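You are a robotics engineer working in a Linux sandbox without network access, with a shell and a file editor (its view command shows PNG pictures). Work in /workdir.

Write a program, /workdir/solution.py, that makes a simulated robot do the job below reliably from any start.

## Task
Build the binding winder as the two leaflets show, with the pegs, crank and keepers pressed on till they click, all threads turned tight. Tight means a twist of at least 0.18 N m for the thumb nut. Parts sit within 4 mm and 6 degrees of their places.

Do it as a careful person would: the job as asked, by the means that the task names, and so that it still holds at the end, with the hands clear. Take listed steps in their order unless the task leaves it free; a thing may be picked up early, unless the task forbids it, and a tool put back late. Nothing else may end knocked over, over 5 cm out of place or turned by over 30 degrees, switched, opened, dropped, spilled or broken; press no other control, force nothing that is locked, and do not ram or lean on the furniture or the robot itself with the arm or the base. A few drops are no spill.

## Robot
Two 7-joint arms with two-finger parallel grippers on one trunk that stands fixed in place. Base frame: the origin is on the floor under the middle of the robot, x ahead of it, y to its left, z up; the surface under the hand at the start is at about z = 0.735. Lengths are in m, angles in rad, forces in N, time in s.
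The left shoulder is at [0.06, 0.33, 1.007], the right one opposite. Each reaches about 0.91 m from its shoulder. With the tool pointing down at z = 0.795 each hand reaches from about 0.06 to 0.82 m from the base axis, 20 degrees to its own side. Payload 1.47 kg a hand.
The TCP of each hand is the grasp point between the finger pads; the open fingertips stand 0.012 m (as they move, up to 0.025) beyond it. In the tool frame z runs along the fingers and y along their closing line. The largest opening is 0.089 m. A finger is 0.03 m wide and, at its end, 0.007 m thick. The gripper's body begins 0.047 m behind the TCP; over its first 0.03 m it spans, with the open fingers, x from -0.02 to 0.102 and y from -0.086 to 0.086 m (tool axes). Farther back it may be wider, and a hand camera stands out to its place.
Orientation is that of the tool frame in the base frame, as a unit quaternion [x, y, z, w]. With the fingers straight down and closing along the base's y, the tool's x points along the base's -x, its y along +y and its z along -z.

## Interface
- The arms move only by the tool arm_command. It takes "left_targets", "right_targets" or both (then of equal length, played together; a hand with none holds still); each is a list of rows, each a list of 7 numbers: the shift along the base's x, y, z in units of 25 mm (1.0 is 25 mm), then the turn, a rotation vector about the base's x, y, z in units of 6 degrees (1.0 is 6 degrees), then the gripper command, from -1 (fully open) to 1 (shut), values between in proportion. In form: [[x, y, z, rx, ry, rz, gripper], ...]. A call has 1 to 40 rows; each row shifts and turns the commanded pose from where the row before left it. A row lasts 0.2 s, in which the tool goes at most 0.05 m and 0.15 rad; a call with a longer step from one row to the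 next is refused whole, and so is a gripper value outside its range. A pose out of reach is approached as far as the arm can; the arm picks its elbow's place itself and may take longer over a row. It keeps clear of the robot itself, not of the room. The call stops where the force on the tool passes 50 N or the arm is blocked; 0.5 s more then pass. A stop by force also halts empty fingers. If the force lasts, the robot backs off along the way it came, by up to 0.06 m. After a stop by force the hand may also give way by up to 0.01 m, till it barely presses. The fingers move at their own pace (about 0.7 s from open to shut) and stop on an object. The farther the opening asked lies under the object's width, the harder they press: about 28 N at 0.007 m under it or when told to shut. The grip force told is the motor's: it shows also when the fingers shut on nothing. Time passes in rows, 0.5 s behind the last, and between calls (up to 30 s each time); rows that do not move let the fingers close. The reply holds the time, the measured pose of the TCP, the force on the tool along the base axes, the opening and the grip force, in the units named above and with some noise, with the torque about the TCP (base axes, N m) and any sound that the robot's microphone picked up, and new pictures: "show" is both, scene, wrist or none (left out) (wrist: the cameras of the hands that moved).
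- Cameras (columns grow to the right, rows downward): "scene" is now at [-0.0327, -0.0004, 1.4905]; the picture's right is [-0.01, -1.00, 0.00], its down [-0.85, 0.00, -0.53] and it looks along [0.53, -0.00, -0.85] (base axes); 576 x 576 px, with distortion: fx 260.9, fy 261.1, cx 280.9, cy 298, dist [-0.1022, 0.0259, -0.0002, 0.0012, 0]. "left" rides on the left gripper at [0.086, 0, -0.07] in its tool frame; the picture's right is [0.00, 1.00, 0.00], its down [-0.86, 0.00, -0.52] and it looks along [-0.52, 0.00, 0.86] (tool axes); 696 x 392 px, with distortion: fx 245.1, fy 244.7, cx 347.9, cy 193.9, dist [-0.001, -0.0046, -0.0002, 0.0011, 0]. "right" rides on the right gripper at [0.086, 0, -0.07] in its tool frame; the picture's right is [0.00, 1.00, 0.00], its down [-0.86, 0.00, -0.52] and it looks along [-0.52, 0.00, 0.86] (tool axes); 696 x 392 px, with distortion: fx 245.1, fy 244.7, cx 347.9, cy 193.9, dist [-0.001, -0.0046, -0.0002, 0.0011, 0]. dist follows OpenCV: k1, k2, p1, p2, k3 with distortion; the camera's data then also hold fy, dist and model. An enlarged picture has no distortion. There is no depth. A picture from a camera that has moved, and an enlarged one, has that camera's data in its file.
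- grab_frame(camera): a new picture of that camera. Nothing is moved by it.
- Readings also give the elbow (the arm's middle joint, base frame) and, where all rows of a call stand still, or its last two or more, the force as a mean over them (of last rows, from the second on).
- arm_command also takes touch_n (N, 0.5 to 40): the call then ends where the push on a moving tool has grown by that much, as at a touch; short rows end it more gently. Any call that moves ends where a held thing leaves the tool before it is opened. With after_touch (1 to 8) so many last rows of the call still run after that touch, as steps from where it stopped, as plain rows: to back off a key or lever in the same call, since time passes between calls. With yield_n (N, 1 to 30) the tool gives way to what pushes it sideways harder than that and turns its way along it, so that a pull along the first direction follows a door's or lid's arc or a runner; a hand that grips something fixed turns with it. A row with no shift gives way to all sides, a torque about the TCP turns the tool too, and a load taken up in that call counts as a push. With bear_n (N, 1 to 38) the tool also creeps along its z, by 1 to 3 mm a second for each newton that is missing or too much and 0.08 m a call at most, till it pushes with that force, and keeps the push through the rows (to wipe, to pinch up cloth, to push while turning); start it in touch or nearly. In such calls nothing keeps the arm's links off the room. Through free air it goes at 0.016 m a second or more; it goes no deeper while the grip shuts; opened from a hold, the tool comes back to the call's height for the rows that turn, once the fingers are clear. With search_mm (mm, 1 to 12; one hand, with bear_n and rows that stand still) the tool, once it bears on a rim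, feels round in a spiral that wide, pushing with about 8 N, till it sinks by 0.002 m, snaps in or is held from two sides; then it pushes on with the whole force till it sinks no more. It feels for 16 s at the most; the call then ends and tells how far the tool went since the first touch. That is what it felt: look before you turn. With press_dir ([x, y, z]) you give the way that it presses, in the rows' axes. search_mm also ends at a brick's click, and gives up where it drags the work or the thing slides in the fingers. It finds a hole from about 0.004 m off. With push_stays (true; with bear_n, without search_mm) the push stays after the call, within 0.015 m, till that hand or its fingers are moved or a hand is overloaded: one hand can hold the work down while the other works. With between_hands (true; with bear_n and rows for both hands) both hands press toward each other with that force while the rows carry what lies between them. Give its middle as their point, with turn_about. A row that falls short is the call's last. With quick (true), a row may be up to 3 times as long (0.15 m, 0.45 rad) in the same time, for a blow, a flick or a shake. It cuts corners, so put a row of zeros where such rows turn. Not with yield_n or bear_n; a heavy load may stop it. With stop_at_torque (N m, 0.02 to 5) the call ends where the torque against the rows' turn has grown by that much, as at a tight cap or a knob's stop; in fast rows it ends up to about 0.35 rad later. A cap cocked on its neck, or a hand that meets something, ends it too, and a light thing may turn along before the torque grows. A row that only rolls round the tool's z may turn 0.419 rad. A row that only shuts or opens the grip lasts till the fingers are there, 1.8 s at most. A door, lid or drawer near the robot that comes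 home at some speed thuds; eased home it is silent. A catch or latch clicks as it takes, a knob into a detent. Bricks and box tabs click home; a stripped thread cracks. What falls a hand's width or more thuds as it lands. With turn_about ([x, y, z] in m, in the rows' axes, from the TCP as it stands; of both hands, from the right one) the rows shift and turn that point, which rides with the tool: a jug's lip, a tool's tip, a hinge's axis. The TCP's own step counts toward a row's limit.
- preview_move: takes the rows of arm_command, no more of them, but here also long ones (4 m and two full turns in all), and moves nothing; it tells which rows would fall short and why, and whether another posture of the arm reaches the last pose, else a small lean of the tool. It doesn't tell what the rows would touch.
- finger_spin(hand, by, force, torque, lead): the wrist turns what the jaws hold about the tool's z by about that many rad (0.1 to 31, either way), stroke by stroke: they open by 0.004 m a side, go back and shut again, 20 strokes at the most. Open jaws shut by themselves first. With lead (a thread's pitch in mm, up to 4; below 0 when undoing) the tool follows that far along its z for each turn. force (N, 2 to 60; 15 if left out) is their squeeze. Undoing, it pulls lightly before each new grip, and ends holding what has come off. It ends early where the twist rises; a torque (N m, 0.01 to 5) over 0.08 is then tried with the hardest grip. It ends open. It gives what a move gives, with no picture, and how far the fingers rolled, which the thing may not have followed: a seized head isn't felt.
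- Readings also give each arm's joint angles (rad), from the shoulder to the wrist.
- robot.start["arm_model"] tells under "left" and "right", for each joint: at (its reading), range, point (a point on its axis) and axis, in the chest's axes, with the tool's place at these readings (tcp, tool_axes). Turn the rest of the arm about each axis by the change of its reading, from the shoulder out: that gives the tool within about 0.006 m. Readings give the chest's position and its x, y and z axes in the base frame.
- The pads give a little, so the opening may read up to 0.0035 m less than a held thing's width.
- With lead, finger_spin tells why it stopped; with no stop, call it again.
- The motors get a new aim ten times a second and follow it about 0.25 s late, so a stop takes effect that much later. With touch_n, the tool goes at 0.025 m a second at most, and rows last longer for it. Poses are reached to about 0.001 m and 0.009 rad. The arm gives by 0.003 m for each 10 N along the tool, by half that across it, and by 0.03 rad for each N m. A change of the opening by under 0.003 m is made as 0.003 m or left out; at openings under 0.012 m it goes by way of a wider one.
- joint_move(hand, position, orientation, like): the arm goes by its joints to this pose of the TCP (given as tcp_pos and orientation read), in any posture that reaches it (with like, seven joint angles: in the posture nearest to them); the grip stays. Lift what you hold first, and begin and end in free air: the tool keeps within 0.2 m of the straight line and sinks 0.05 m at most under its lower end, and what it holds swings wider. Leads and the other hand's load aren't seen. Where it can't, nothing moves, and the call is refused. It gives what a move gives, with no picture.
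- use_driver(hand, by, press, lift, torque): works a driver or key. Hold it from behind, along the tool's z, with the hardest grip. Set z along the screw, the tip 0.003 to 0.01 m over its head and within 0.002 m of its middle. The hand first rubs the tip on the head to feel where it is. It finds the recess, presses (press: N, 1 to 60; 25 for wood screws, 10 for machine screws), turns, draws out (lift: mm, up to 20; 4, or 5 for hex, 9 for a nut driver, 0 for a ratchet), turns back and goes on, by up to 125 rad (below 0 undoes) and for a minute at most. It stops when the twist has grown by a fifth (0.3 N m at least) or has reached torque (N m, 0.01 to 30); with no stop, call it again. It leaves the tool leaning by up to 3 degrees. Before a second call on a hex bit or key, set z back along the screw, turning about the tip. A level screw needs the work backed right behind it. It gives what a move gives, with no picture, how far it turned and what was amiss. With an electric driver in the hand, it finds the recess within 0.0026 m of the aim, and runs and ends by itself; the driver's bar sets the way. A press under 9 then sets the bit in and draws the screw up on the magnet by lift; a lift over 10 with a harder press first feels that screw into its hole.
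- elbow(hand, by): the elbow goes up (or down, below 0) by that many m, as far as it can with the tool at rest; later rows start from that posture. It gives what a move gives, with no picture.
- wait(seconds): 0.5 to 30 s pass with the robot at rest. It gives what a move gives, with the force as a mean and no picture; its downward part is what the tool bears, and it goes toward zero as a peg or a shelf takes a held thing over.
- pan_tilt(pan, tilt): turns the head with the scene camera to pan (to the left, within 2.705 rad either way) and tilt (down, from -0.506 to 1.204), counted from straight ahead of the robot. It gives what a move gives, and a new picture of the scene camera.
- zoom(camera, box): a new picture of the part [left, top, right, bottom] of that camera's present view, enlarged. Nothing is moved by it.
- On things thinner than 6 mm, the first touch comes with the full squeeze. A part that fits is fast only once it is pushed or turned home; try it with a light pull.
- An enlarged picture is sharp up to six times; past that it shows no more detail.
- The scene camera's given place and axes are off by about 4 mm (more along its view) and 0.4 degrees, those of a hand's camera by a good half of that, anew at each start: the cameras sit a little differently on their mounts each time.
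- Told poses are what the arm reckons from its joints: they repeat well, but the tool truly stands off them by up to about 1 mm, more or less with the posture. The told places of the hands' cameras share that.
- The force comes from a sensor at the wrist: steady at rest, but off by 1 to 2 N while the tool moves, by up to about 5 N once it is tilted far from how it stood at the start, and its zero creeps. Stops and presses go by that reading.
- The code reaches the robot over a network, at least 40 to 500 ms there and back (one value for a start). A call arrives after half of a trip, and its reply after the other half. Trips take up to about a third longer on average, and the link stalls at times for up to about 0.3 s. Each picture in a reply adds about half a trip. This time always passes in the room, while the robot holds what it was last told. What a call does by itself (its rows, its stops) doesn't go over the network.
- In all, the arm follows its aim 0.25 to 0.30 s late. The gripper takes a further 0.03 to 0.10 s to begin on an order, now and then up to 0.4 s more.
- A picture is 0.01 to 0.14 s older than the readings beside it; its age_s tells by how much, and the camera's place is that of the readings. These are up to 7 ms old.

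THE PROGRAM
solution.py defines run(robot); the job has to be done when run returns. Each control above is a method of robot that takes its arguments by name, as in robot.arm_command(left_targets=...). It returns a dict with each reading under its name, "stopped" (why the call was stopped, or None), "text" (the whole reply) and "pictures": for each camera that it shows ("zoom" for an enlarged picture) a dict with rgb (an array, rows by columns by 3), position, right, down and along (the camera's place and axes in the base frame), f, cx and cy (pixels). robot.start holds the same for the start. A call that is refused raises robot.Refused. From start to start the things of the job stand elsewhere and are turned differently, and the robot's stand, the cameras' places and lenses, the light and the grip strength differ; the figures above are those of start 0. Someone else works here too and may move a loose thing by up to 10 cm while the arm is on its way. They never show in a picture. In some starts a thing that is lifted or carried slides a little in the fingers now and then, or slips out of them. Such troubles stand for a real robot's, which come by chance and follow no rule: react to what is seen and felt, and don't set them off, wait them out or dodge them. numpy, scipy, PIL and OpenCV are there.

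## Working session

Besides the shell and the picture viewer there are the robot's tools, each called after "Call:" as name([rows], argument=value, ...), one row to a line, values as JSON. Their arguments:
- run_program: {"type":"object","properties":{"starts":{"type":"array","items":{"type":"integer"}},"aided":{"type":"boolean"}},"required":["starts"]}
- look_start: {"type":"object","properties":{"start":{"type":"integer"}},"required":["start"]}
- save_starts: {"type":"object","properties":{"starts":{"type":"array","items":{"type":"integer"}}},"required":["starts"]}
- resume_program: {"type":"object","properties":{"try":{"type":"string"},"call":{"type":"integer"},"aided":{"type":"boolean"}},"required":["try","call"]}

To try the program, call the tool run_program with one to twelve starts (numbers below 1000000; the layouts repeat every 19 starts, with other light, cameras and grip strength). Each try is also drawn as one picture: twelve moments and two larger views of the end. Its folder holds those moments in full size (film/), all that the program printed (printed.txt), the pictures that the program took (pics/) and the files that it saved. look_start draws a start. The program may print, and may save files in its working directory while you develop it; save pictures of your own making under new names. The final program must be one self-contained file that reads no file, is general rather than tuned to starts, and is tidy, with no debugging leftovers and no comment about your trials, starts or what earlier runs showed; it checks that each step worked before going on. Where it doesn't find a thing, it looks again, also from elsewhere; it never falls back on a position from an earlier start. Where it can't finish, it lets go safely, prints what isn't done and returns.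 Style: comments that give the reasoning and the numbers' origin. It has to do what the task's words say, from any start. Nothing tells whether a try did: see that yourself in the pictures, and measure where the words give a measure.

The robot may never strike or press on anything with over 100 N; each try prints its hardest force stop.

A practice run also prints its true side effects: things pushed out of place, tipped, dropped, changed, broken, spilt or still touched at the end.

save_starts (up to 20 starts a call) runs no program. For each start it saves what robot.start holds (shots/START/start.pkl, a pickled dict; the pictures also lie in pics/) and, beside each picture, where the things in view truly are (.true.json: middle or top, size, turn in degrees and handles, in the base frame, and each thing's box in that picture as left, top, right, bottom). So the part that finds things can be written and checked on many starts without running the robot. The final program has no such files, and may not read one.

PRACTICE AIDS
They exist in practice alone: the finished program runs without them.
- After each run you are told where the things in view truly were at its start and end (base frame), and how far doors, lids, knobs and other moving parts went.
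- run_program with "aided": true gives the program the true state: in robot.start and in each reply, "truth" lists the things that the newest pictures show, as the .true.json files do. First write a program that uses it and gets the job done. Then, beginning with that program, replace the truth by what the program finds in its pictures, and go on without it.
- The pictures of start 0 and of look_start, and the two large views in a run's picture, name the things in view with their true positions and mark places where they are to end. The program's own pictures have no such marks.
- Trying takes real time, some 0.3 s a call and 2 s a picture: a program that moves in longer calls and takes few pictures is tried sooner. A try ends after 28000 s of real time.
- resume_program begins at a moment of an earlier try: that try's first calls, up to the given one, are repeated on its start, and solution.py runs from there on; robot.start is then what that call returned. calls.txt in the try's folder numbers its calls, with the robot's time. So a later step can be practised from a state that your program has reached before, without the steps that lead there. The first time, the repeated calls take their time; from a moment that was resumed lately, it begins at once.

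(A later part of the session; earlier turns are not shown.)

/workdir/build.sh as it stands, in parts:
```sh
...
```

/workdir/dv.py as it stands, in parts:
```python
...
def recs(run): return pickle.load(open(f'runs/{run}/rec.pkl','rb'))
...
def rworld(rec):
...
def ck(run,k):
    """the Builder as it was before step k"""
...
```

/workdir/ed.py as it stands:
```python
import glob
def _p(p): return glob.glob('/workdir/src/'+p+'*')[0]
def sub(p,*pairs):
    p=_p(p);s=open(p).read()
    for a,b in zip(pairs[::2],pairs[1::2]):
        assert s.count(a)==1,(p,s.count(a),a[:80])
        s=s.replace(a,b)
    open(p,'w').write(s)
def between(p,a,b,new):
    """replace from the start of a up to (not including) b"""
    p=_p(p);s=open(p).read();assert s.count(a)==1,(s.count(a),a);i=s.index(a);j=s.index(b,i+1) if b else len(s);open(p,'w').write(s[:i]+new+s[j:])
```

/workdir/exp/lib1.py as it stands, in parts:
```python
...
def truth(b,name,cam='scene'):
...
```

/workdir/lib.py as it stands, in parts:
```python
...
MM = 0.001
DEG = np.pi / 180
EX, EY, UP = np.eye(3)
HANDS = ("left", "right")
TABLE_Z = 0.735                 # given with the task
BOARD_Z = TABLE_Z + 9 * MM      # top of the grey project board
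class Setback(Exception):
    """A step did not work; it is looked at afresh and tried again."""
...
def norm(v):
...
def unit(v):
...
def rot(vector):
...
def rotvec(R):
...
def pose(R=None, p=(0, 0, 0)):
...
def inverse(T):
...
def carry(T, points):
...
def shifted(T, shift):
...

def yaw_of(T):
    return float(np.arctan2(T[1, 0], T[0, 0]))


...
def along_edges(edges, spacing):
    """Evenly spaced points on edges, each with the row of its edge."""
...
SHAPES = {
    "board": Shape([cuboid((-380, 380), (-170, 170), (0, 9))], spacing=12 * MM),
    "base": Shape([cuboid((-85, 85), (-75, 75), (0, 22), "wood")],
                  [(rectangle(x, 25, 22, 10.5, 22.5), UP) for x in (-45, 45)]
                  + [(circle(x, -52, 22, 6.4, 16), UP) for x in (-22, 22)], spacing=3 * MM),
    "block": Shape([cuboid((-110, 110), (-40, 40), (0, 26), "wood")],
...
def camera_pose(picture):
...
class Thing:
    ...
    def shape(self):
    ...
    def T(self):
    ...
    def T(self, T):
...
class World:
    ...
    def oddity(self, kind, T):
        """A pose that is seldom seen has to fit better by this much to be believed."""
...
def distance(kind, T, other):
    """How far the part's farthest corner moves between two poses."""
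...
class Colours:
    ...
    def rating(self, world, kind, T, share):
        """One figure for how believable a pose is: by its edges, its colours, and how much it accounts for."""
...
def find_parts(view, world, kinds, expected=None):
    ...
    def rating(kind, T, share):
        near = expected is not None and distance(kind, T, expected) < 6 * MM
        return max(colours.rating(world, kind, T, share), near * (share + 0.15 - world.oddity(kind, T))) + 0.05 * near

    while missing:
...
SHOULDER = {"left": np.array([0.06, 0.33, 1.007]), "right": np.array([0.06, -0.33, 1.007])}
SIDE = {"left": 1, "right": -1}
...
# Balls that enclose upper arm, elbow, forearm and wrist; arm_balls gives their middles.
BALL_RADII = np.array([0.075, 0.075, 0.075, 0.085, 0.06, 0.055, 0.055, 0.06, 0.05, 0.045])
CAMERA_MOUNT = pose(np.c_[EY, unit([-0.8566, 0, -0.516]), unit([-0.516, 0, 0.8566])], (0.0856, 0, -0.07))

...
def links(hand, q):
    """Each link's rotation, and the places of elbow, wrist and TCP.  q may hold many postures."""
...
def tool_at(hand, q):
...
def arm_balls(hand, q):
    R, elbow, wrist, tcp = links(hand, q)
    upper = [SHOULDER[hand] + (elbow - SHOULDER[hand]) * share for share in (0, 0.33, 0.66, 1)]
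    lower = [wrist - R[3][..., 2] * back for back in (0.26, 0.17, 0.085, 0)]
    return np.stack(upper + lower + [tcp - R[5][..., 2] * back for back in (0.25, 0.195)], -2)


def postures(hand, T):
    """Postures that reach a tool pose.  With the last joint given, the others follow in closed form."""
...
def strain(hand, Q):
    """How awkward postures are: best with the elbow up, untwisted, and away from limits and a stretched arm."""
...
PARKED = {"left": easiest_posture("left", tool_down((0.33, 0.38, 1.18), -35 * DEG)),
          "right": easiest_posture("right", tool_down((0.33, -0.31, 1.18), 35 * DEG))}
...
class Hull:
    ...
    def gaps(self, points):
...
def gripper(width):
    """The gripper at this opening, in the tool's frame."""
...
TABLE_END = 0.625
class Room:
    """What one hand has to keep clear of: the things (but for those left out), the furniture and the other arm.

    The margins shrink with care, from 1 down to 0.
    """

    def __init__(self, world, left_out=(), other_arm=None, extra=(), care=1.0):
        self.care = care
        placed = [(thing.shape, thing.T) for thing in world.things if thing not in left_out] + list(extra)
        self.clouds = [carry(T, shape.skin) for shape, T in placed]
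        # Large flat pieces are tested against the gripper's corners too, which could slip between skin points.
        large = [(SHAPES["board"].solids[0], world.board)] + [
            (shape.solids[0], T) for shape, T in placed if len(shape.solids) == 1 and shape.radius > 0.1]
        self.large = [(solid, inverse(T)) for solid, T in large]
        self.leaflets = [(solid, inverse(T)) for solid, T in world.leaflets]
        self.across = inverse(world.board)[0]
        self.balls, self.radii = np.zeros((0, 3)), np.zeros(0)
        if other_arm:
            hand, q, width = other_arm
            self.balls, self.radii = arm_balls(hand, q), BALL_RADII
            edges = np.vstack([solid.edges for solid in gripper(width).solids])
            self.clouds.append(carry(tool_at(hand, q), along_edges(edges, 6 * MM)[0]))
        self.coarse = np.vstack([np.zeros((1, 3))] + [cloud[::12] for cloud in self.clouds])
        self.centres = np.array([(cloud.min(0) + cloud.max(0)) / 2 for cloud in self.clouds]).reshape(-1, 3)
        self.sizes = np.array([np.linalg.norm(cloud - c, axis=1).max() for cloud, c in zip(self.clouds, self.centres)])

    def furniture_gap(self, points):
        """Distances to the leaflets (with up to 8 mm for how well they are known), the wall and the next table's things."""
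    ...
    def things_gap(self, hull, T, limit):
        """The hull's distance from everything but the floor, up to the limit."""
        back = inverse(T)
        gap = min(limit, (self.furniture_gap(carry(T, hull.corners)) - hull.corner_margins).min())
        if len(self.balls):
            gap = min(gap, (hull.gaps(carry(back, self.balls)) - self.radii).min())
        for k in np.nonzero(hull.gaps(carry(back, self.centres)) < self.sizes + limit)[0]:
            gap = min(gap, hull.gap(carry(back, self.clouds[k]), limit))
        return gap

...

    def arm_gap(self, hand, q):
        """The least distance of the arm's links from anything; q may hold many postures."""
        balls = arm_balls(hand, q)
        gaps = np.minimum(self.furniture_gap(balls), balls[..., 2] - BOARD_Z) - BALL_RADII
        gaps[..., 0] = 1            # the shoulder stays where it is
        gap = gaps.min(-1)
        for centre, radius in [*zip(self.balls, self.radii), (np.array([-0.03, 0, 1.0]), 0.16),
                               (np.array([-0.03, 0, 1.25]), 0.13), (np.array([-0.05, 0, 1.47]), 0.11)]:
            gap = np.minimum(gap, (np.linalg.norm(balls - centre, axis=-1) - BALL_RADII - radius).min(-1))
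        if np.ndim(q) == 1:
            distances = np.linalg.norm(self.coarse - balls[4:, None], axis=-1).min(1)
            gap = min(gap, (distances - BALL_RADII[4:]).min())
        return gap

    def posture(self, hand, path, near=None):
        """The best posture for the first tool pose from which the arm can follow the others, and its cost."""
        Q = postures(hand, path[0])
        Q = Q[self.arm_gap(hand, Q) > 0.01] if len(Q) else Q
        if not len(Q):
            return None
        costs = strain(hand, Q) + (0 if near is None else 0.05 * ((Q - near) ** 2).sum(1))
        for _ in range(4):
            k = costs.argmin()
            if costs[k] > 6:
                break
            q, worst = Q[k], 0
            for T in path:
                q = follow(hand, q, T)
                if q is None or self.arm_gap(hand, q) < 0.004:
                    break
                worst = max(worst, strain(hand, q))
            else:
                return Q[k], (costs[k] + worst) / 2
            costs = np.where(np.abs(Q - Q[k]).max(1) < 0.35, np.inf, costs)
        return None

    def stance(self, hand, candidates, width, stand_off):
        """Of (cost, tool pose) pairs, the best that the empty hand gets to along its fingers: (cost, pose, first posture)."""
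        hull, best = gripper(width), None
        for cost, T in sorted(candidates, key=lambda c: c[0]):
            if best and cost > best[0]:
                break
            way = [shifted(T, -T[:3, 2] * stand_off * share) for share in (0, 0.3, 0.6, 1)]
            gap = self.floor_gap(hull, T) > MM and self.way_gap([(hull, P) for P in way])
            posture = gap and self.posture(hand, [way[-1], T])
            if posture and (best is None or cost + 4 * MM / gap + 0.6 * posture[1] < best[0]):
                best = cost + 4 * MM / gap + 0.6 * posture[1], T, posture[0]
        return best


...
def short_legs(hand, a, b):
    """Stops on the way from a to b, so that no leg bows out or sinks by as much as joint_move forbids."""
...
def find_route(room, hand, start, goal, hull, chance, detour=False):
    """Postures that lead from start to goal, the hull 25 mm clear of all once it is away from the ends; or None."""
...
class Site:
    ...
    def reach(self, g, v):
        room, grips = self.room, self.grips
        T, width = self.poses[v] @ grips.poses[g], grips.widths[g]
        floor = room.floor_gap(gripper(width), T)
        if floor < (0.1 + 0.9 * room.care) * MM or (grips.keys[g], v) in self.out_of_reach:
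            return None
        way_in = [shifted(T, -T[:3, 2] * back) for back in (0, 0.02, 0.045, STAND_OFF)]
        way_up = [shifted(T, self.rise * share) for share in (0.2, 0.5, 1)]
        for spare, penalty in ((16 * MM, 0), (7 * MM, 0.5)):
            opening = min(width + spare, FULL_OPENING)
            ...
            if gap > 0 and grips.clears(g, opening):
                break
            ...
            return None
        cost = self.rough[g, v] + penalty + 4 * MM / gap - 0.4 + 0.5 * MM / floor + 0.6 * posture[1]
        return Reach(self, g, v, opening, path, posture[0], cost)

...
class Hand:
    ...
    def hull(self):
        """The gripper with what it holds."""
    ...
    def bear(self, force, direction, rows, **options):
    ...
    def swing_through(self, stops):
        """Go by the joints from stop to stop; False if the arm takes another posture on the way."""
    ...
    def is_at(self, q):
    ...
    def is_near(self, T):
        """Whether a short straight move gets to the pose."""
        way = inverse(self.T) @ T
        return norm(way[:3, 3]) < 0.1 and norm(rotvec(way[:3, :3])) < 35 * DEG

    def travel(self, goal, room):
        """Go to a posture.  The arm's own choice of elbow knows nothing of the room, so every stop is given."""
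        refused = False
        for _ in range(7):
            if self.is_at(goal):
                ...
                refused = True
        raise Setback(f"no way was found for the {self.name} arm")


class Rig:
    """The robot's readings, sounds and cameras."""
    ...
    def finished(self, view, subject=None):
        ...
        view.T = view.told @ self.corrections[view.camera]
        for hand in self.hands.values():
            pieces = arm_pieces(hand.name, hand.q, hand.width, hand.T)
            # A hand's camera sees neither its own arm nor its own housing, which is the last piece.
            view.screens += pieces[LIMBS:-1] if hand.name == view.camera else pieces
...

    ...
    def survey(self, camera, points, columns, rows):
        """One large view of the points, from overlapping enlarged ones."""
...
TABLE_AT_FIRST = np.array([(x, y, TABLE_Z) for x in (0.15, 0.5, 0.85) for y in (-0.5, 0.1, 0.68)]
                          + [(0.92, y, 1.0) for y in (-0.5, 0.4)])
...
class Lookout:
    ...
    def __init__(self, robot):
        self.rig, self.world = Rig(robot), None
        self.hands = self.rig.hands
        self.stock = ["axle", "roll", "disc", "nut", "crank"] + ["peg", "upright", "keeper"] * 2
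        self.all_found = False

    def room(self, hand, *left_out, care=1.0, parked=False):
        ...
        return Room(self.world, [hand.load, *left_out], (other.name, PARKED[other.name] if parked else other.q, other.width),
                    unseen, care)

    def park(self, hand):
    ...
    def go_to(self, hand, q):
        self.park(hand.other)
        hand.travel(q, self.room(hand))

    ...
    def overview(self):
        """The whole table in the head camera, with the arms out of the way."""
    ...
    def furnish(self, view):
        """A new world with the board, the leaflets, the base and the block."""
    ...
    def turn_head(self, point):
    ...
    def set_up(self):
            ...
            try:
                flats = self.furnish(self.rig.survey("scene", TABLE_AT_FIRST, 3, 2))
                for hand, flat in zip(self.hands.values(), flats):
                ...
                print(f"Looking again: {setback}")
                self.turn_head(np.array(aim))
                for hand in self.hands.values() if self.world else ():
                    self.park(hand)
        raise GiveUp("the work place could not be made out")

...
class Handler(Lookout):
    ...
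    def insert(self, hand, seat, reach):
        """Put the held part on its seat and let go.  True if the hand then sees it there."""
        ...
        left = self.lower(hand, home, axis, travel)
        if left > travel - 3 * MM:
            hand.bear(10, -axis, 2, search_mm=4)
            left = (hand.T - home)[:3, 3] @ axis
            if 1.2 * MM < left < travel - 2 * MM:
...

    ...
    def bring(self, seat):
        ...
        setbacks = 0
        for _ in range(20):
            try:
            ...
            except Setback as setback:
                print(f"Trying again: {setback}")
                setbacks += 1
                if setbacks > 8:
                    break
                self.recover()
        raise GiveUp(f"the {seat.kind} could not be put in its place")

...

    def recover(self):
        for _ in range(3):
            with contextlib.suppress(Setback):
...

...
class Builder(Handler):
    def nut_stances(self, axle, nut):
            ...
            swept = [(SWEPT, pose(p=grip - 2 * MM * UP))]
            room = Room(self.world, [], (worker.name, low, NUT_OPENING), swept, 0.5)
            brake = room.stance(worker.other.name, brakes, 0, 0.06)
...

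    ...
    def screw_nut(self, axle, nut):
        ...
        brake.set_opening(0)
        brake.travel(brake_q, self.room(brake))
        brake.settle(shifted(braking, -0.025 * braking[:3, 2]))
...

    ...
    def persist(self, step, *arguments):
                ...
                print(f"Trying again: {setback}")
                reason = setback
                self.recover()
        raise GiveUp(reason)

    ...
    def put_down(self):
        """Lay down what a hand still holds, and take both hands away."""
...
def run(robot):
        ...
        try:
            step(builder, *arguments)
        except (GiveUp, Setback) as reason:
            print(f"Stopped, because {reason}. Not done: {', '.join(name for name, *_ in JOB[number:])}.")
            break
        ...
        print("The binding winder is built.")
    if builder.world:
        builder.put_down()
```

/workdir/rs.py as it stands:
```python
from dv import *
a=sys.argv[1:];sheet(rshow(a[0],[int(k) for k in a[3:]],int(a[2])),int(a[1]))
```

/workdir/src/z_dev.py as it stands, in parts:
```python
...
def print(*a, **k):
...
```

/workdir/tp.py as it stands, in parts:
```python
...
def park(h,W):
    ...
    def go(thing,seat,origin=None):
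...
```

View /workdir/v/a.png

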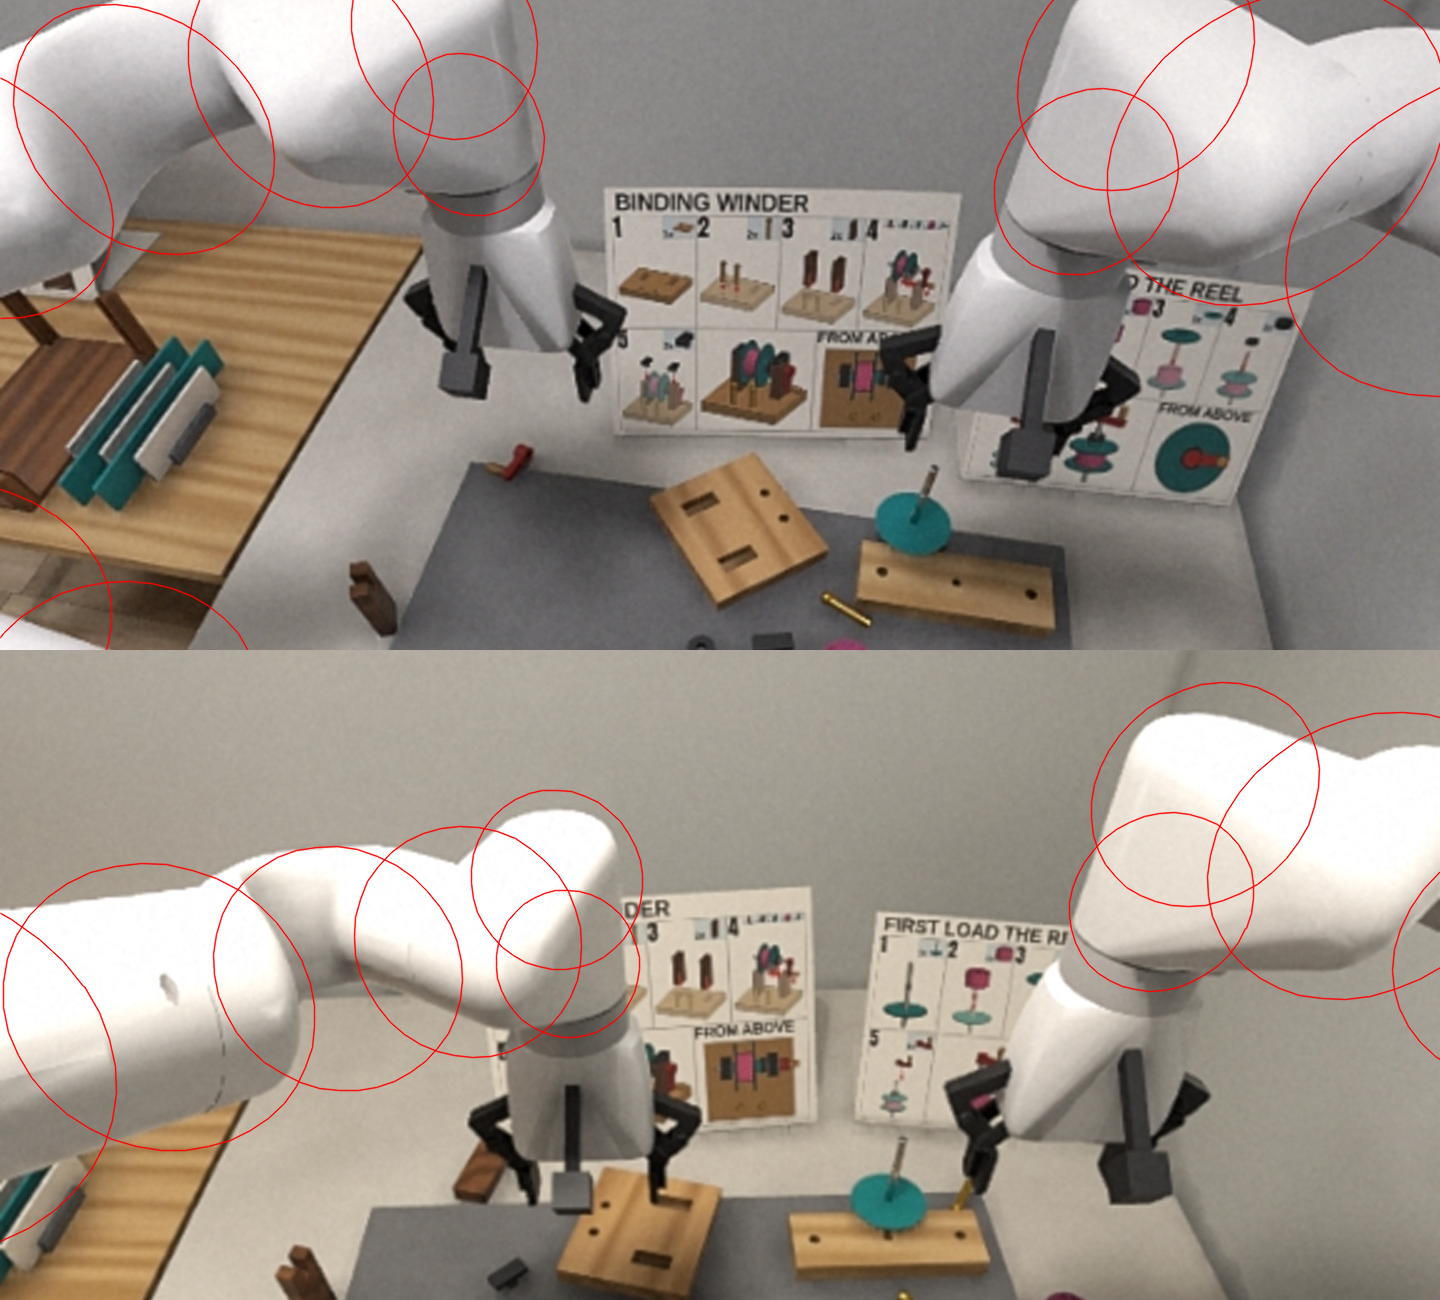

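```bash
cd /workdir && cat > t21.py <<'EOF'
from dv import *
np.set_printoptions(precision=2,suppress=True,linewidth=160)
b=ck('019_start5',6);r=recs('019_start5')[38];T=r['views'][0]['T']@inverse(b.rig.corrections['left'])@inverse(CAMERA_MOUNT);print(T)
Q=postures('left',T);s=strain('left',Q);q=Q[s.argmin()];print(q,s.min());B=arm_balls('left',q);print(B*1000)
room=Room(rworld(r));print(room.furniture_gap(B)-BALL_RADII)
G=carry(T,gripper(.0).corners);print(np.linalg.norm(G[:,None]-B,axis=2).min(0)-BALL_RADII)
Rq=np.array(b.rig.readings['right_joint angles']);print(Rq)
EOF
OMP_NUM_THREADS=1 python3 t21.py; python3 lg.py 019_start5 278 292 -a | cut -c1-150; python3 rs.py 019_start3 3 330 76 77 81
```

```text
[[ 0.18 -0.66  0.73  0.49]
 [-0.14 -0.75 -0.65 -0.06]
 [ 0.97  0.01 -0.23  0.89]
 [ 0.    0.    0.    1.  ]]
[ 0.67  0.65  0.08  2.42  0.01 -1.27 -0.04] 0.4008294725262933
[[  60.    330.   1007.  ]
 [ 115.89  284.32 1073.62]
 [ 171.78  238.63 1140.24]
 [ 229.36  191.56 1208.88]
 [ 288.98  133.   1132.54]
 [ 291.05  125.17 1042.9 ]
 [ 293.    117.77  958.25]
 [ 294.95  110.37  873.59]
 [ 308.2   103.84  948.22]
 [ 348.13   68.17  935.65]]
[0.36 0.41 0.46 0.49 0.49 0.45 0.41 0.36 0.39 0.35]
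[ 0.33  0.28  0.24  0.22  0.13  0.07  0.04  0.01  0.03 -0.  ]
[ 0.31  0.23  0.08  1.84 -0.04  1.09 -2.08]
278 . j l 0 [550.2 -111.3 991.8] F [-0.1, -0.7, -0.8] w 56.8 dq 0.0
279 . j l 0 [550. -112. 922.1] F [0.0, -0.3, -0.6] w 56.8 dq 0.0
280 . a l 3 [592.3 -114.1 941.4] F [-0.2, -0.5, -0.6] w 56.8
285 . a l 4 [531.7 -151.2 941.6] F [0.0, -0.6, -0.5] w 56.8
289 M35 load crank share 0.80 moved [0.3 0.4 -0.7] | off [-0.7 0.5 -0.6] tilt 2.7/3 yaw 46.9/46.0
289 M36 flat block share 0.73 moved [-0.9 0.7 1.4] | off [-1.2 0.1 1.3] tilt 1.3/0 yaw 89.8/-90.0
289 M37 standing axle+nut True share 0.65 moved [1. 0.2 0.2] seat off [-0.8 0.7 -0.8] | off [-0.3 0.1 0.4] tilt 0.4/0 yaw -56.4/-29.0
290 . a l 2 [548.9 -110.5 922.2] F [0.1, -0.4, -0.8] Tz -0.1 w 56.8
291 . a l 4 [547.6 -110.4 892.1] F [-0.3, -0.7, -0.3] w 56.8
292 . a l 2 [548.2 -111.2 892.1] F [-0.2, -0.6, -0.6] w 56.8
```

View /workdir/v/a.png

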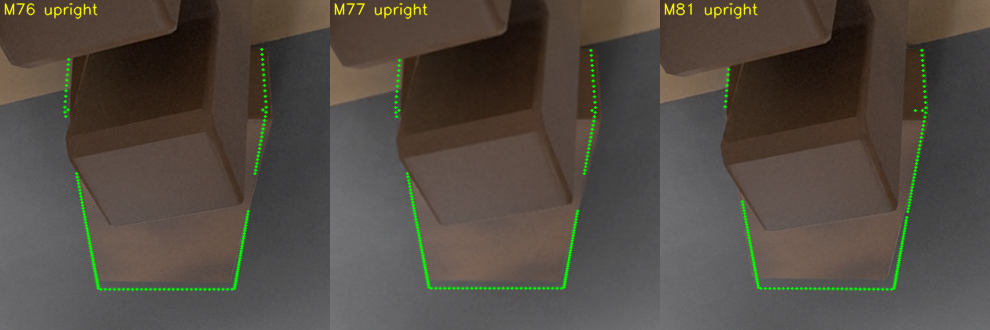

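```bash
cd /workdir && cat >> t21.py <<'EOF'
for t in rworld(r).things:
    P=carry(t.T,t.shape.skin);print(t.kind,t.middle*1000,np.linalg.norm(P[:,None]-B[5:],axis=2).min(0)*1000)
R=links('left',q)[0];print('y5',R[4][:,1])
EOF
OMP_NUM_THREADS=1 python3 t21.py | tail -12
cat > t22.py <<'EOF'
from dv import *
# the arm's links seen from the side: overlay on film frames is not possible, so list start postures with the wrist's side axis across the view
for s in range(19):
    S=pickle.load(open(f'shots/{s}/start.pkl','rb'));T=camera_pose(S['pictures']['scene'])
    for h in HANDS:
        q=np.array(S[h+'_joint angles']);R,el,wr,_=links(h,q);L=carry(inverse(T),wr)
        d=unit(wr-T[:3,3]);c=abs(d@R[4][:,1])
        if c<0.45 and abs(L[:2]/L[2]).max()<0.9: print(s,h,round(c,2),L[:2]/L[2])
EOF
python3 t22.py
```

```text
[ 0.31  0.23  0.08  1.84 -0.04  1.09 -2.08]
base [578.38  81.71 755.12] [348.06 284.12 233.75 266.43 230.04]
block [ 549.82 -134.86  758.26] [380.15 320.26 273.99 297.94 249.09]
axle+nut [ 549.68 -135.88  815.42] [390.89 343.98 313.53 321.1  267.17]
upright [381.27 384.59 789.82] [331.51 292.33 274.71 297.75 322.59]
crank [ 562.02 -122.74  888.03] [385.81 357.89 343.93 335.73 280.88]
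keeper [495.97 293.16 753.92] [371.6  315.22 274.03 307.21 300.8 ]
upright [328.53 180.28 789.89] [211.56 131.63  65.92 125.97 134.67]
keeper [380.06 321.49 753.92] [340.52 279.36 233.63 277.62 289.28]
peg [442.92 -98.1  751.05] [382.66 318.33 265.6  296.28 249.36]
peg [355.17 -64.01 751.11] [339.09 266.97 204.65 246.97 209.44]
y5 [ 0.66  0.75 -0.05]
15 right 0.15 [ 0.61 -0.51]
16 right 0.18 [ 0.71 -0.38]
```

```bash
cd /workdir && python3 lg.py 019_start4 565 640 -a | sed 's/hardest.*N//;s/stops so far: 2//' | grep -v "\. j \|refind\|^... *$" | cut -c1-165 | sed -n '1,48p'
```

```text
565 . a r 2 [539.4 -132.2 882.6] F [-0.4, 0.8, -0.6] w 38.2  
566 . a r 2 [539.7 -133. 883.] F [-0.1, 0.7, -0.5] w 38.2  
567 . a r 2 [539.3 -132.3 882.7] F [-0.3, 1.0, -0.4] Tz -0.1 w 38.2  
568 . a r 9 touch_n: 6 [558.1 -96.6 881.7] F [-0.3, 0.7, -0.6] w 38.2  
569 . a r 3 touch_n: 4 [560.6 -92.4 881.4] F [-0.3, 0.7, -0.7] w 38.2  
570 . a r 1 [560.8 -92.6 881.6] F [-0.1, 0.7, -0.4] w 21.2  
571 . a r 5 [560.2 -92.4 938.3] F [0.0, 0.9, -2.3] w 21.2  
571 INSERT reel
575 . a r 3 [410.6 94. 909.7] F [-0.8, 0.9, -2.5] w 21.2  
579 . a r 4 [339.7 93.3 908.7] F [-0.7, 0.7, -2.1] w 21.2  
582 M80 load reel share 0.64 moved [-1. 0.8 2.5] | off [0.2 -1.5 -0.9] tilt 87.5/88 yaw 78.0/1.0
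582 M81 flat base share 0.79 moved [0.9 -1.2 -0.6] | off [0.5 -0.9 -0.] tilt 0.1/0 yaw 89.8/90.0
583 . a r 2 [375.2 119.8 888.5] F [-0.9, 0.9, -2.2] w 21.2  
584 . a r 4 [375.8 119.2 858.3] F [-0.9, 0.6, -2.3] w 21.2  
585 . a r 21 touch_n: 4 [375.8 119.3 850.2] F [-1.1, 0.6, -1.7] w 21.2   stopped in row 10 : TOUCH
586 . a r 14 touch_n: 7 [375.8 119.5 849.2] F [-0.8, 0.5, -2.2] w 21.2   stopped in row 4 : TOUCH
587 . a r 4 [375.9 119.5 873.6] F [-0.9, 0.3, -2.2] w 21.2  
587 PRINT Trying again: the reel stuck 28 mm short of its place
588 . a r 5 [375.5 119.6 914.] F [-1.0, 0.8, -2.4] w 21.2  
588 TAKE_STOCK
596 INSERT reel
599 . a r 3 [409.9 94.1 908.3] F [-0.8, 0.5, -2.2] w 21.2  
603 . a r 4 [339.3 95. 908.6] F [-0.8, 0.4, -2.2] w 21.2  
606 M84 load reel share 0.59 moved [-0. -0.2 -1.9] | off [0.2 -1.6 0.3] tilt 91.8/92 yaw -103.9/-1.0
606 M85 flat base share 0.78 moved [0.3 -0.9 -0.3] | off [0.1 -0.8 -0.2] tilt 0.1/0 yaw 89.9/90.0
607 . a r 2 [374.4 119.6 887.4] F [-0.8, 0.8, -2.2] w 21.2  
608 . a r 3 [375. 119.1 859.1] F [-0.8, 0.8, -2.1] w 21.2  
609 . a r 2 [374.9 119.4 858.6] F [-0.9, 0.9, -2.3] w 21.2  
610 . a r 2 [375.1 119.5 857.7] F [-0.9, 0.6, -2.2] w 21.2  
611 . a r 2 [374.9 119.3 858.2] F [-1.0, 0.9, -2.0] w 21.2  
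612 . a r 21 touch_n: 4 [375. 119.4 849.6] F [-1.0, 0.7, -2.2] w 21.2   stopped in row 10 : TOUCH
613 . a r 14 touch_n: 7 [375.1 119.8 820.] F [0.4, 0.5, 1.4] w 21.2  
614 . a r 2 [375.1 119.6 817.9] F [-0.7, 0.4, -0.1] w 37.1  
615 . a r 3 [374.7 120.3 838.2] F [-0.7, 0.7, -0.1] w 37.1  
616 . a r 4 [374.7 121.4 898.2] F [-0.6, 0.7, -0.1] w 37.1  
617 M86 standing reel True share 0.60 moved [-0.2 0.1 -0.] seat off [-0.2 -0.3 0.7] | off [0.2 -0.9 0.1] tilt 90.9/90 yaw -138.9/0.0
617 STEP 12 press the first keeper on real 1822
617 PLAN M87 keeper l w44 tilt15 az90 c0.2 short0 open60 care1 -> l w44 tilt15 az90 c0.4 short0 open60 care1 seat real 1830
617 TAKE keeper
621 . a l 2 [408.7 555.7 843.4] F [0.0, -0.7, 0.5] w 60.5  
623 . a l 1 [407.9 555.7 843.6] F [0.1, -0.8, 0.5] w 60.5  
624 . a l 4 [407. 564. 809.4] F [0.3, -0.8, 0.4] w 60.5  
625 . a l 2 [407.5 564.4 809.2] F [-0.1, -0.9, 0.9] w 60.5  
626 . a l 2 [407.1 564.7 810.6] F [0.0, -0.7, 0.5] w 60.5  
627 . a l 2 [408. 564.7 809.3] F [-0.2, -0.7, 0.5] w 60.5  
628 . a l 9 touch_n: 6 [407.1 575.3 770.] F [0.1, -0.5, 0.6] w 60.5  
629 . a l 3 touch_n: 4 [407.1 575.2 766.] F [-0.1, -0.7, 0.4] w 60.5  
630 . a l 1 [407.3 575. 766.3] F [0.0, -0.5, 0.7] w 43.9  
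```

```bash
cd /workdir && cat src/b_shapes.py | sed -n '95,200p'
```

```text
            rows.append(r)
        self.points, rows = np.vstack(points), np.vstack(rows)
        self.tangents = rows[:, 3:6] - rows[:, :3]
        self.tangents /= np.linalg.norm(self.tangents, axis=1, keepdims=True)
        self.sides = rows[:, 6:9], rows[:, 9:12]
        # Rims and creases of over 50 degrees show whenever they face the camera, other edges only as outline.
        self.sharp = ((self.sides[0] * self.sides[1]).sum(1) < 0.64) | (np.arange(len(rows)) >= on_solid)
        self.outward = (self.sides[0] + self.sides[1]) / 2 * (np.arange(len(rows)) < on_solid)[:, None]
        self.skin = self.cover_surface(max(2.5 * MM, spacing * 1.5))

    def cover_surface(self, spacing):
        """Points all over the surface, for testing clearances."""
        found = []
        for solid in self.solids:
            low, high = solid.corners.min(0), solid.corners.max(0)
            axes = [np.linspace(a, b, int(np.ceil((b - a) / spacing)) + 1) for a, b in zip(low, high)]
            grid = np.stack(np.meshgrid(*axes, indexing="ij"), -1).reshape(-1, 3)
            gaps = (grid @ solid.normals.T - solid.offsets).astype(np.float32)
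            near = np.abs(gaps.max(1)) < 0.55 * spacing
            face = gaps[near].argmax(1)
            onto = grid[near] - solid.normals[face] * gaps[near].max(1)[:, None]
            found += [onto[solid.gap(onto) < 0.2 * MM], solid.corners]
        return np.vstack(found)

    def moved(self, T):
        """Pieces and rims in another frame, to be joined into a larger shape."""
        return ([Solid(carry(T, s.corners) / MM, s.colour) for s in self.solids],
                [(carry(T, polygon * MM) / MM, T[:3, :3] @ normal) for polygon, normal in self.rims])


def bore(radius, bottom, top):
    return [(circle(0, 0, top, radius), UP), (circle(0, 0, bottom, radius), -UP)]


def prong(side):
    """Half of an upright, 20 x 44 x 92 mm; its rounded edges make it look 0.3 mm smaller all round."""
    outline = [(5.8, 0), (21.7, 0), (21.7, 91.7), (7.9, 91.7), (5.8, 88)]
    return Solid([(x, side * y, z) for x in (-9.7, 9.7) for y, z in outline], "brown")


# Each part has its origin in the middle of its underside and z along the way it is put on.
SHAPES = {
    "board": Shape([cuboid((-380, 380), (-170, 170), (0, 9))], spacing=12 * MM),
    "base": Shape([cuboid((-85, 85), (-75, 75), (0, 22), "wood")],
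                  [(rectangle(x, 25, 22, 10.5, 22.5), UP) for x in (-45, 45)]
                  + [(circle(x, -52, 22, 6.4, 16), UP) for x in (-22, 22)], spacing=3 * MM),
    "block": Shape([cuboid((-110, 110), (-40, 40), (0, 26), "wood")],
                   [(circle(x, 0, 26, r, 16), UP) for x, r in ((-85, 6.5), (0, 5.5), (85, 6.5))], spacing=3 * MM),
    "axle": Shape([lathe([(4, 0), (5, 1), (5, 26)], sides=24), lathe([(12.5, 26), (12.5, 32)], "teal"),
                   lathe([(44.3, 32), (45, 32.7), (45, 36.3), (44.3, 37)], "teal", 64),
                   lathe([(5, 37), (5, 133), (4, 134)], sides=24)], [(circle(0, 0, 134, 4, 24), UP)], spacing=2 * MM),
    "roll": Shape([lathe([(28, 0), (28, 32)], "pink", 48)], bore(8.7, 0, 32) + bore(5.7, 0, 32), spacing=2 * MM),
    "disc": Shape([lathe([(44.3, 0), (45, 0.7), (45, 4.3), (44.3, 5)], "teal", 64),
                   lathe([(12.5, 5), (12.5, 13)], "teal")], bore(5.4, 0, 13), spacing=2 * MM),
    "nut": Shape([lathe([(15.5, 0), (15.5, 12)], "black", 12)], bore(5.7, 0, 12), spacing=1 * MM),
    "crank": Shape([lathe([(11, 0), (11, 17)], "red"), rounded((7, 46), (-7, 7), (0.5, 12.5), 2.5, "red"),
                    lathe([(4, 12), (4, 16)], "wood", 16, 38),
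                    lathe([(4, 16), (7, 19.5), (7, 36.5), (5, 38.5)], "wood", 24, 38)],
                   [(circle(0, 0, 0, 5.3), -UP)], spacing=1 * MM),
    "peg": Shape([lathe([(5, 0), (6, 1), (6, 50.5)], "gold", 24),
                  lathe([(6, 50.5), (8, 55), (8, 59), (3.9, 63)], "gold", 24)], spacing=1 * MM),
    "upright": Shape([prong(-1), prong(1), cuboid((-9.7, 9.7), (-5.8, 5.8), (0, 71), "brown")]),
    "keeper": Shape([rounded((-9.85, 9.85), (-21.85, 21.85), (9, 19.85), 1.5, "black"),
                     cuboid((-9.5, 9.5), (-5.3, 5.3), (0, 10), "black")], spacing=1 * MM),
}


def joined(*pieces):
    """One shape from (shape, pose) pairs."""
    moved = [shape.moved(T) for shape, T in pieces]
    return Shape(sum((m[0] for m in moved), []), sum((m[1] for m in moved), []), spacing=2 * MM)


# Heights of the reel's parts on the axle, in mm.  The nut meets the thread 9 mm above its seat.
SEATS = {"roll": 37, "disc": 69, "nut": 82, "crank": 120}
THREAD_START, AXLE_LENGTH = 91, 134
ROUND_NUT = Shape([lathe([(15.2, 0), (15.2, 12)], "black")])    # on the reel its turn is not known
REEL = [(SHAPES["axle"], np.eye(4))]
for layer in SEATS:
    REEL.append((ROUND_NUT if layer == "nut" else SHAPES[layer], at_mm(0, 0, SEATS[layer])))
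    SHAPES["axle+" + layer] = joined(*REEL)
SHAPES["reel"] = SHAPES.pop("axle+crank")

# Turns that leave a part looking the same; parts in ROUND may also be turned about z at will.
HALF_TURN = spin(np.pi)
TWINS = {"upright": [HALF_TURN], "keeper": [HALF_TURN], "block": [HALF_TURN],
         "roll": [pose(rot(EX * np.pi), (0, 0, 32 * MM))], "nut": [pose(rot(EX * np.pi), (0, 0, 12 * MM))]}
ROUND = ("axle", "roll", "disc", "nut", "peg", "axle+roll", "axle+disc", "axle+nut")


def resting_side(shape, middle_mm, up):
    """Which way is up for a part that lies on the face of its hull that is under its middle."""
    planes = ConvexHull(shape.corners).equations
    rate = -planes[:, :3] @ unit(up)
    depth = -(planes[:, :3] @ np.array(middle_mm) * MM + planes[:, 3]) / np.maximum(rate, 1e-9)
    return -planes[depth.argmin(), :3]


# The ways each part can lie, as the direction in the part that then points up; the usual one first.
RESTS = {kind: [resting_side(SHAPES[kind], middle, up) for up in ups] for kind, middle, ups in (
    ("base", (0, 0, 11), [UP]), ("block", (0, 0, 13), [UP]),
    ("axle", (0, 0, 50), [UP, EX, EX + UP]), ("roll", (0, 0, 16), [UP, EX]), ("disc", (0, 0, 3), [UP, -UP]),
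    ("nut", (0, 0, 6), [UP, heading(15 * DEG)]), ("peg", (0, 0, 33), [EX, UP]),
    ("crank", (15, 0, 11), [EY, -EY, UP, -UP]), ("upright", (0, 0, 44), [UP, EX, EY]),
    ("keeper", (0, 0, 13), [UP, -UP, EX, EY + UP, EY]),
    ("reel", (0, 0, 55), [heading(a * 45 * DEG) for a in (4, 3, 5, 2, 6, 1, 7)]))}
```

```bash
cd /workdir && cat > /tmp/e1.py <<'EOF'
import sys;sys.path.insert(0,'/workdir')
from ed import *
sub('g_arm',
"BALL_RADII = np.array([0.075, 0.075, 0.075, 0.085, 0.06, 0.055, 0.055, 0.06, 0.05, 0.045])\n",
"""BALL_RADII = np.array([0.075, 0.075, 0.075, 0.09, 0.065, 0.055, 0.06, 0.065, 0.05, 0.045])
# Balls (middle, radius) that enclose the trunk with the head, and the column under each shoulder.
TRUNK = np.array([(-0.03, 0, 1.0, 0.16), (-0.03, 0, 1.25, 0.13), (-0.05, 0, 1.47, 0.11)])
COLUMNS = np.array([(*SHOULDER[hand] - UP * depth, 0.085) for hand in HANDS for depth in (0, 0.07, 0.14, 0.21)])
""",
"""    upper = [SHOULDER[hand] + (elbow - SHOULDER[hand]) * share for share in (0, 0.33, 0.66, 1)]
    lower = [wrist - R[3][..., 2] * back for back in (0.26, 0.17, 0.085, 0)]
""",
"""    # The housings of elbow and wrist stand out to the arm's outer side.
    at_elbow, at_wrist = (SIDE[hand] * 0.02 * R[k][..., 1] for k in (3, 4))
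    upper = [SHOULDER[hand] + (elbow - SHOULDER[hand]) * share for share in (0, 0.33, 0.66)] + [elbow + at_elbow]
    lower = [wrist - R[3][..., 2] * back + out for back, out in ((0.26, at_elbow), (0.17, 0), (0.085, at_wrist), (0, at_wrist))]
""",
'''    The margins shrink with care, from 1 down to 0.
    """

    def __init__(self, world, left_out=(), other_arm=None, extra=(), care=1.0):
        self.care = care
''',
'''    The margins shrink with care, from 1 down to 0.  Tool poses from which the work has gone wrong are shunned.
    """

    def __init__(self, world, left_out, other_arm, extra=(), care=1.0, shunned=()):
        self.care, self.shunned = care, shunned
''',
"""        self.balls, self.radii = np.zeros((0, 3)), np.zeros(0)
        if other_arm:
            hand, q, width = other_arm
            self.balls, self.radii = arm_balls(hand, q), BALL_RADII
            edges = np.vstack([solid.edges for solid in gripper(width).solids])
            self.clouds.append(carry(tool_at(hand, q), along_edges(edges, 6 * MM)[0]))
        self.coarse = np.vstack([np.zeros((1, 3))] + [cloud[::12] for cloud in self.clouds])
        self.centres = np.array([(cloud.min(0) + cloud.max(0)) / 2 for cloud in self.clouds]).reshape(-1, 3)
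""",
"""        hand, q, width = other_arm
        self.balls = np.vstack([COLUMNS, TRUNK, np.c_[arm_balls(hand, q), BALL_RADII]])
        edges = np.vstack([solid.edges for solid in gripper(width).solids])
        self.clouds.append(carry(tool_at(hand, q), along_edges(edges, 6 * MM)[0]))
        self.coarse = np.vstack([cloud[::12] for cloud in self.clouds])
        self.centres = np.array([(cloud.min(0) + cloud.max(0)) / 2 for cloud in self.clouds])
""",
"""        gap = min(limit, (self.furniture_gap(carry(T, hull.corners)) - hull.corner_margins).min())
        if len(self.balls):
            gap = min(gap, (hull.gaps(carry(back, self.balls)) - self.radii).min())
""",
"""        gap = min(limit, (self.furniture_gap(carry(T, hull.corners)) - hull.corner_margins).min(),
                  (hull.gaps(carry(back, self.balls[:, :3])) - self.balls[:, 3]).min())
""")
between('g_arm','    def arm_gap(self','    def posture(self','''    def arm_gap(self, hand, q):
        """The least distance of the arm's links from anything; q may hold many postures."""
        balls = arm_balls(hand, q)
        to_room = np.minimum(self.furniture_gap(balls), balls[..., 2] - BOARD_Z) - BALL_RADII
        to_robot = np.linalg.norm(balls[..., None, :] - self.balls[:, :3], axis=-1) - self.balls[:, 3] - BALL_RADII[:, None]
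        # The shoulder stays where it is, and up to the elbow the arm stands on its column.
        to_robot[..., :5, :len(COLUMNS)] = 1
        gap = np.minimum(to_room, to_robot.min(-1))[..., 1:].min(-1)
        # Folded up, the arm brings its wrist and gripper close to its own upper arm.
        hand_end = np.concatenate([balls[..., 7:, :], 3 * balls[..., 9:, :] - 2 * balls[..., 8:9, :]], -2)
        gap = np.minimum(gap, np.linalg.norm(hand_end[..., None, :] - balls[..., None, :4, :], axis=-1).min((-1, -2)) - 0.135)
        if np.ndim(q) == 1:
            distances = np.linalg.norm(self.coarse - balls[4:, None], axis=-1).min(1)
            gap = min(gap, (distances - BALL_RADII[4:]).min())
        return gap

    def hides(self, T, point):
        """Whether something stands between the camera of a tool at T and the point."""
        line = carry(T, CAMERA_MOUNT[:3, 3]) - point
        along = np.clip((self.coarse - point) @ line / (line @ line), 0.03 / norm(line), 1)
        return np.linalg.norm(self.coarse - point - along[:, None] * line, axis=1).min() < 9 * MM

''')
sub('g_arm',"""        for _ in range(4):
            k = costs.argmin()
""","""        ill_fated = sum(name == hand and is_close(T, path[0], 0.08, 40 * DEG) for name, T in self.shunned)
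        for _ in range(4):
            k = costs.argmin()
""","return Q[k], (costs[k] + worst) / 2","return Q[k], (costs[k] + worst) / 2 + 1.7 * ill_fated")
sub('a_head',"def yaw_of(T):","""def is_close(T, other, shift, turn):
    way = inverse(T) @ other
    return norm(way[:3, 3]) < shift and norm(rotvec(way[:3, :3])) < turn


def yaw_of(T):""")
sub('h_grips',"""        cost = self.rough[g, v] + penalty + 4 * MM / gap""","""        penalty += self.taking and room.hides(path[0], carry(self.poses[v], SHAPES[grips.kind].centre))
        cost = self.rough[g, v] + penalty + 4 * MM / gap""")
sub('f_world',"""        return max(colours.rating(world, kind, T, share), near * (share + 0.15 - world.oddity(kind, T))) + 0.05 * near
""","""        if not near:
            return colours.rating(world, kind, T, share)
        surprise = max(0, world.oddity(kind, T) - world.oddity(kind, expected))
        return max(colours.rating(world, kind, T, share), share + 0.15 - surprise) + 0.05
""","""        near = expected is not None and distance(kind, T, expected) < 6 * MM
        if not near:
""","""        if expected is None or distance(kind, T, expected) > 6 * MM:
""")
sub('i_rig',"""        way = inverse(self.T) @ T
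        return norm(way[:3, 3]) < 0.1 and norm(rotvec(way[:3, :3])) < 35 * DEG
""","""        return is_close(self.T, T, 0.1, 35 * DEG)
""")
between('i_rig',"        refused = False\n","        raise Setback(f\"no way was found","""        refusals = 0
        for _ in range(10):
            if self.is_at(goal):
                return
            # The robot may refuse a leg for reasons of its own; then others are tried, from a little higher up at times.
            stops = find_route(room, self.name, self.q, goal, self.hull(), self.rig.chance, detour=refusals > 0)
            try:
                if stops is None or refusals % 4 == 3:
                    refusals += stops is not None
                    self.go(shifted(self.T, 0.03 * UP))
                elif self.swing_through(stops):
                    return
            except Refusal:
                refusals += 1
""")
sub('j_eyes',"""        self.rig, self.world = Rig(robot), None
        self.hands = self.rig.hands
""","""        self.rig = Rig(robot)
        self.hands = self.rig.hands
        # Until the board is found, the wall is taken to be just beside the right arm.
        outermost = (arm_balls("right", [self.hands["right"].q, PARKED["right"]])[..., 1] - BALL_RADII).min()
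        self.world = World(pose(rot(-UP * 90 * DEG), (0.45, outermost - 0.018 + TABLE_END, TABLE_Z)), [])
        self.last_stance, self.shunned = None, []
""","""                    unseen, care)
""","""                    unseen, care, self.shunned)
""","""        self.park(hand.other)
        hand.travel(q""","""        self.last_stance = hand.name, tool_at(hand.name, q)
        self.park(hand.other)
        hand.travel(q""","""        for hand in self.hands.values():
            hand.swing_through(short_legs(hand.name, hand.q, PARKED[hand.name]))
        for aim""","""        for aim""","self.furnish(self.rig.survey(\"scene\", TABLE_AT_FIRST, 3, 2))","self.furnish(self.overview())",
"""                self.turn_head(np.array(aim))
                for hand in self.hands.values() if self.world else ():
                    self.park(hand)
""","""                self.turn_head(np.array(aim))
""")
sub('k_hands',"""                print(f"Trying again: {setback}")
                setbacks += 1
                if setbacks > 8:
                    break
                self.recover()
""","""                setbacks += 1
                if setbacks > 11:
                    break
                self.recover(setback)
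""","for _ in range(20):","for _ in range(24):",
"""    def recover(self):
""","""    def recover(self, setback):
        \"\"\"Get clear and look at everything anew.  The next attempt comes from another side, if that is not much worse.\"\"\"
        print(f"Trying again: {setback}")
        self.shunned.append(self.last_stance)
""","""        if left > travel - 3 * MM:
            hand.bear(10, -axis, 2, search_mm=4)
""","""        if left > travel - 6 * MM and left > 3 * MM:
            hand.bear(10, -axis, 2, search_mm=4)
""")
sub('l_job',"""                print(f"Trying again: {setback}")
                reason = setback
                self.recover()
""","""                reason = setback
                self.recover(setback)
""","""                print(f"Trying again: {setback}")
                self.recover()
""","""                self.recover(setback)
""","swept, 0.5)","swept, 0.5, self.shunned)","""        brake.travel(brake_q""","""        self.last_stance = brake.name, tool_at(brake.name, brake_q)
        brake.travel(brake_q""","""            step(builder, *arguments)
        except (GiveUp, Setback) as reason:
""","""            builder.shunned = []
            step(builder, *arguments)
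        except (GiveUp, Setback) as reason:
""","""    if builder.world:
        builder.put_down()""","""    builder.put_down()""")
sub('g_arm',"""way = [shifted(T, -T[:3, 2] * stand_off * share) for share in (0, 0.3, 0.6, 1)]""","""way = [shifted(T, -T[:3, 2] * stand_off * share) for share in (0, 0.3, 0.6, 1)]""")
EOF
python3 /tmp/e1.py && ./build.sh && cat tp.py && cat > t23.py <<'EOF'
from dv import *
class R:
    class Refused(Exception): pass
for s in range(19):
    R.start=pickle.load(open(f'shots/{s}/start.pkl','rb'));b=Builder(R);out=[]
    by=[t for t in truth(s) if 'board' in t['name']][0]['centre']
    for h in b.hands.values():
        st=find_route(b.room(h),h.name,h.q,PARKED[h.name],h.hull(),b.rig.chance);out.append(st and len(st))
        if st and h.name=='right':
            Q=np.vstack([between(a,c) for a,c in zip([h.q]+st,st)]);o=(arm_balls('right',Q)[...,1]-BALL_RADII).min(1)-(by[1]-TABLE_END);out+=[round(x*1000) for x in (o[0],o.min(),o[-1])]
        b.rig.readings[h.name+'_joint angles']=PARKED[h.name]
    print(s,by[:2],out,end=' | ')
EOF
OMP_NUM_THREADS=1 python3 t23.py
```

```text
from dv import *
verbose='-v' in sys.argv
sel=[int(a) for a in sys.argv[1:] if a.isdigit()] or LAYOUTS
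def park(h,W):
    T=tool_down((0.33,0.38*SIDE[h],1.18),-35*DEG*SIDE[h]);return Room(W).posture(h,[T])[0]
for l in sel:
    W=world_of(l);P=PARKED;base,block=W.all('base')[0],W.all('block')[0];line=[];t00=time.time()
    def go(thing,seat,origin=None):
        legs=[]
        for k in range(4):
            t0=time.time()
            rooms={h:Room(W,[thing],(OTHER[h],P[OTHER[h]],0.088)) for h in HANDS}
            p=plan_transfer(W,thing,seat,rooms,origin);origin=None
            if p is None: legs.append('FAIL');break
            legs.append(f"{p[1].hand[0]}{p[0]:.1f}"+(f"[{time.time()-t0:.0f}s]" if time.time()-t0>4 else ""))
            if verbose: print(thing.kind,f'{p[0]:.1f}',describe(p[1]),'->',describe(p[2]),'seat' if p[2].seat else 'stop',f'{time.time()-t0:.1f}s')
            if p[2].seat: thing.put(shifted(p[2].part,-seat.axis*p[2].short),seat.carrier);break
            thing.put(p[2].part)
        if p is None or not p[2].seat: thing.put(seat.T,seat.carrier)
        line.append(thing.kind[:2]+':'+'>'.join(legs))
    axle=W.all('axle')[0];s0=Seat('axle',block,at_mm(0,0,4),22);go(axle,s0)
    for kind,z,travel,drop in(('roll',37,97,12),('disc',69,65,6),('nut',91,43,3),('crank',120,14,6)):
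        t=W.all(kind)[0];go(t,Seat(kind,axle,at_mm(0,0,z),travel,drop));W.things.remove(t)
        axle.kind='reel' if kind=='crank' else 'axle+'+kind
        if kind=='crank': axle.T=t.T@at_mm(0,0,-120)
    for t,x in zip(W.all('peg'),(-22,22)): go(t,Seat('peg',base,at_mm(x,-52,4),18,8))
    for t,x in zip(W.all('upright'),(-45,45)): go(t,Seat('upright',base,at_mm(x,25,4),18,3))
    go(axle,Seat('reel',base,pose(np.c_[-UP,EY,EX],np.array([-60,25,80])*MM),32),s0)
    for t,u in zip(W.all('keeper'),W.all('upright')): go(t,Seat('keeper',u,at_mm(0,0,82.5),9.5,3))
    print(l,*line,f'{time.time()-t00:.0f}s',flush=True)
0 [0.438, -0.008] [2, 2, 36, 36, 188] | 1 [0.53, 0.0] [2, 2, 49, 49, 180] | 2 [0.43, 0.05] [2, 3, 138, 130, 130] | 3 [0.38, 0.05] [2, 2, 86, 82, 130] | 4 [0.48, 0.15] [2, 3, -2, -5, 30] | 5 [0.476, 0.108] [2, 3, -9, -12, 72] | 6 [0.38, 0.15] [2, 2, 66, 30, 30] | 7 [0.534, 0.009] [2, 2, 18, 18, 171] | 8 [0.53, 0.15] [2, 3, 14, 14, 30] | 9 [0.378, 0.145] [2, 3, 23, 23, 35] | 10 [0.38, 0.1] [2, 3, 79, 79, 80] | 11 [0.54, 0.192] [2, 3, -9, -13, -12] | 12 [0.43, 0.05] [2, 2, 79, 74, 130] | 13 [0.48, 0.1] [2, 3, 18, 18, 80] | 14 [0.48, 0.15] [2, 3, 42, 30, 30] | 15 [0.433, 0.105] [2, 1, 115, 75, 75] | 16 [0.587, -0.006] [2, 1, 226, 186, 186] | 17 [0.43, 0.0] [2, 2, 43, 43, 180] | 18 [0.504, 0.144] [2, 2, 76, 36, 36] | 
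```

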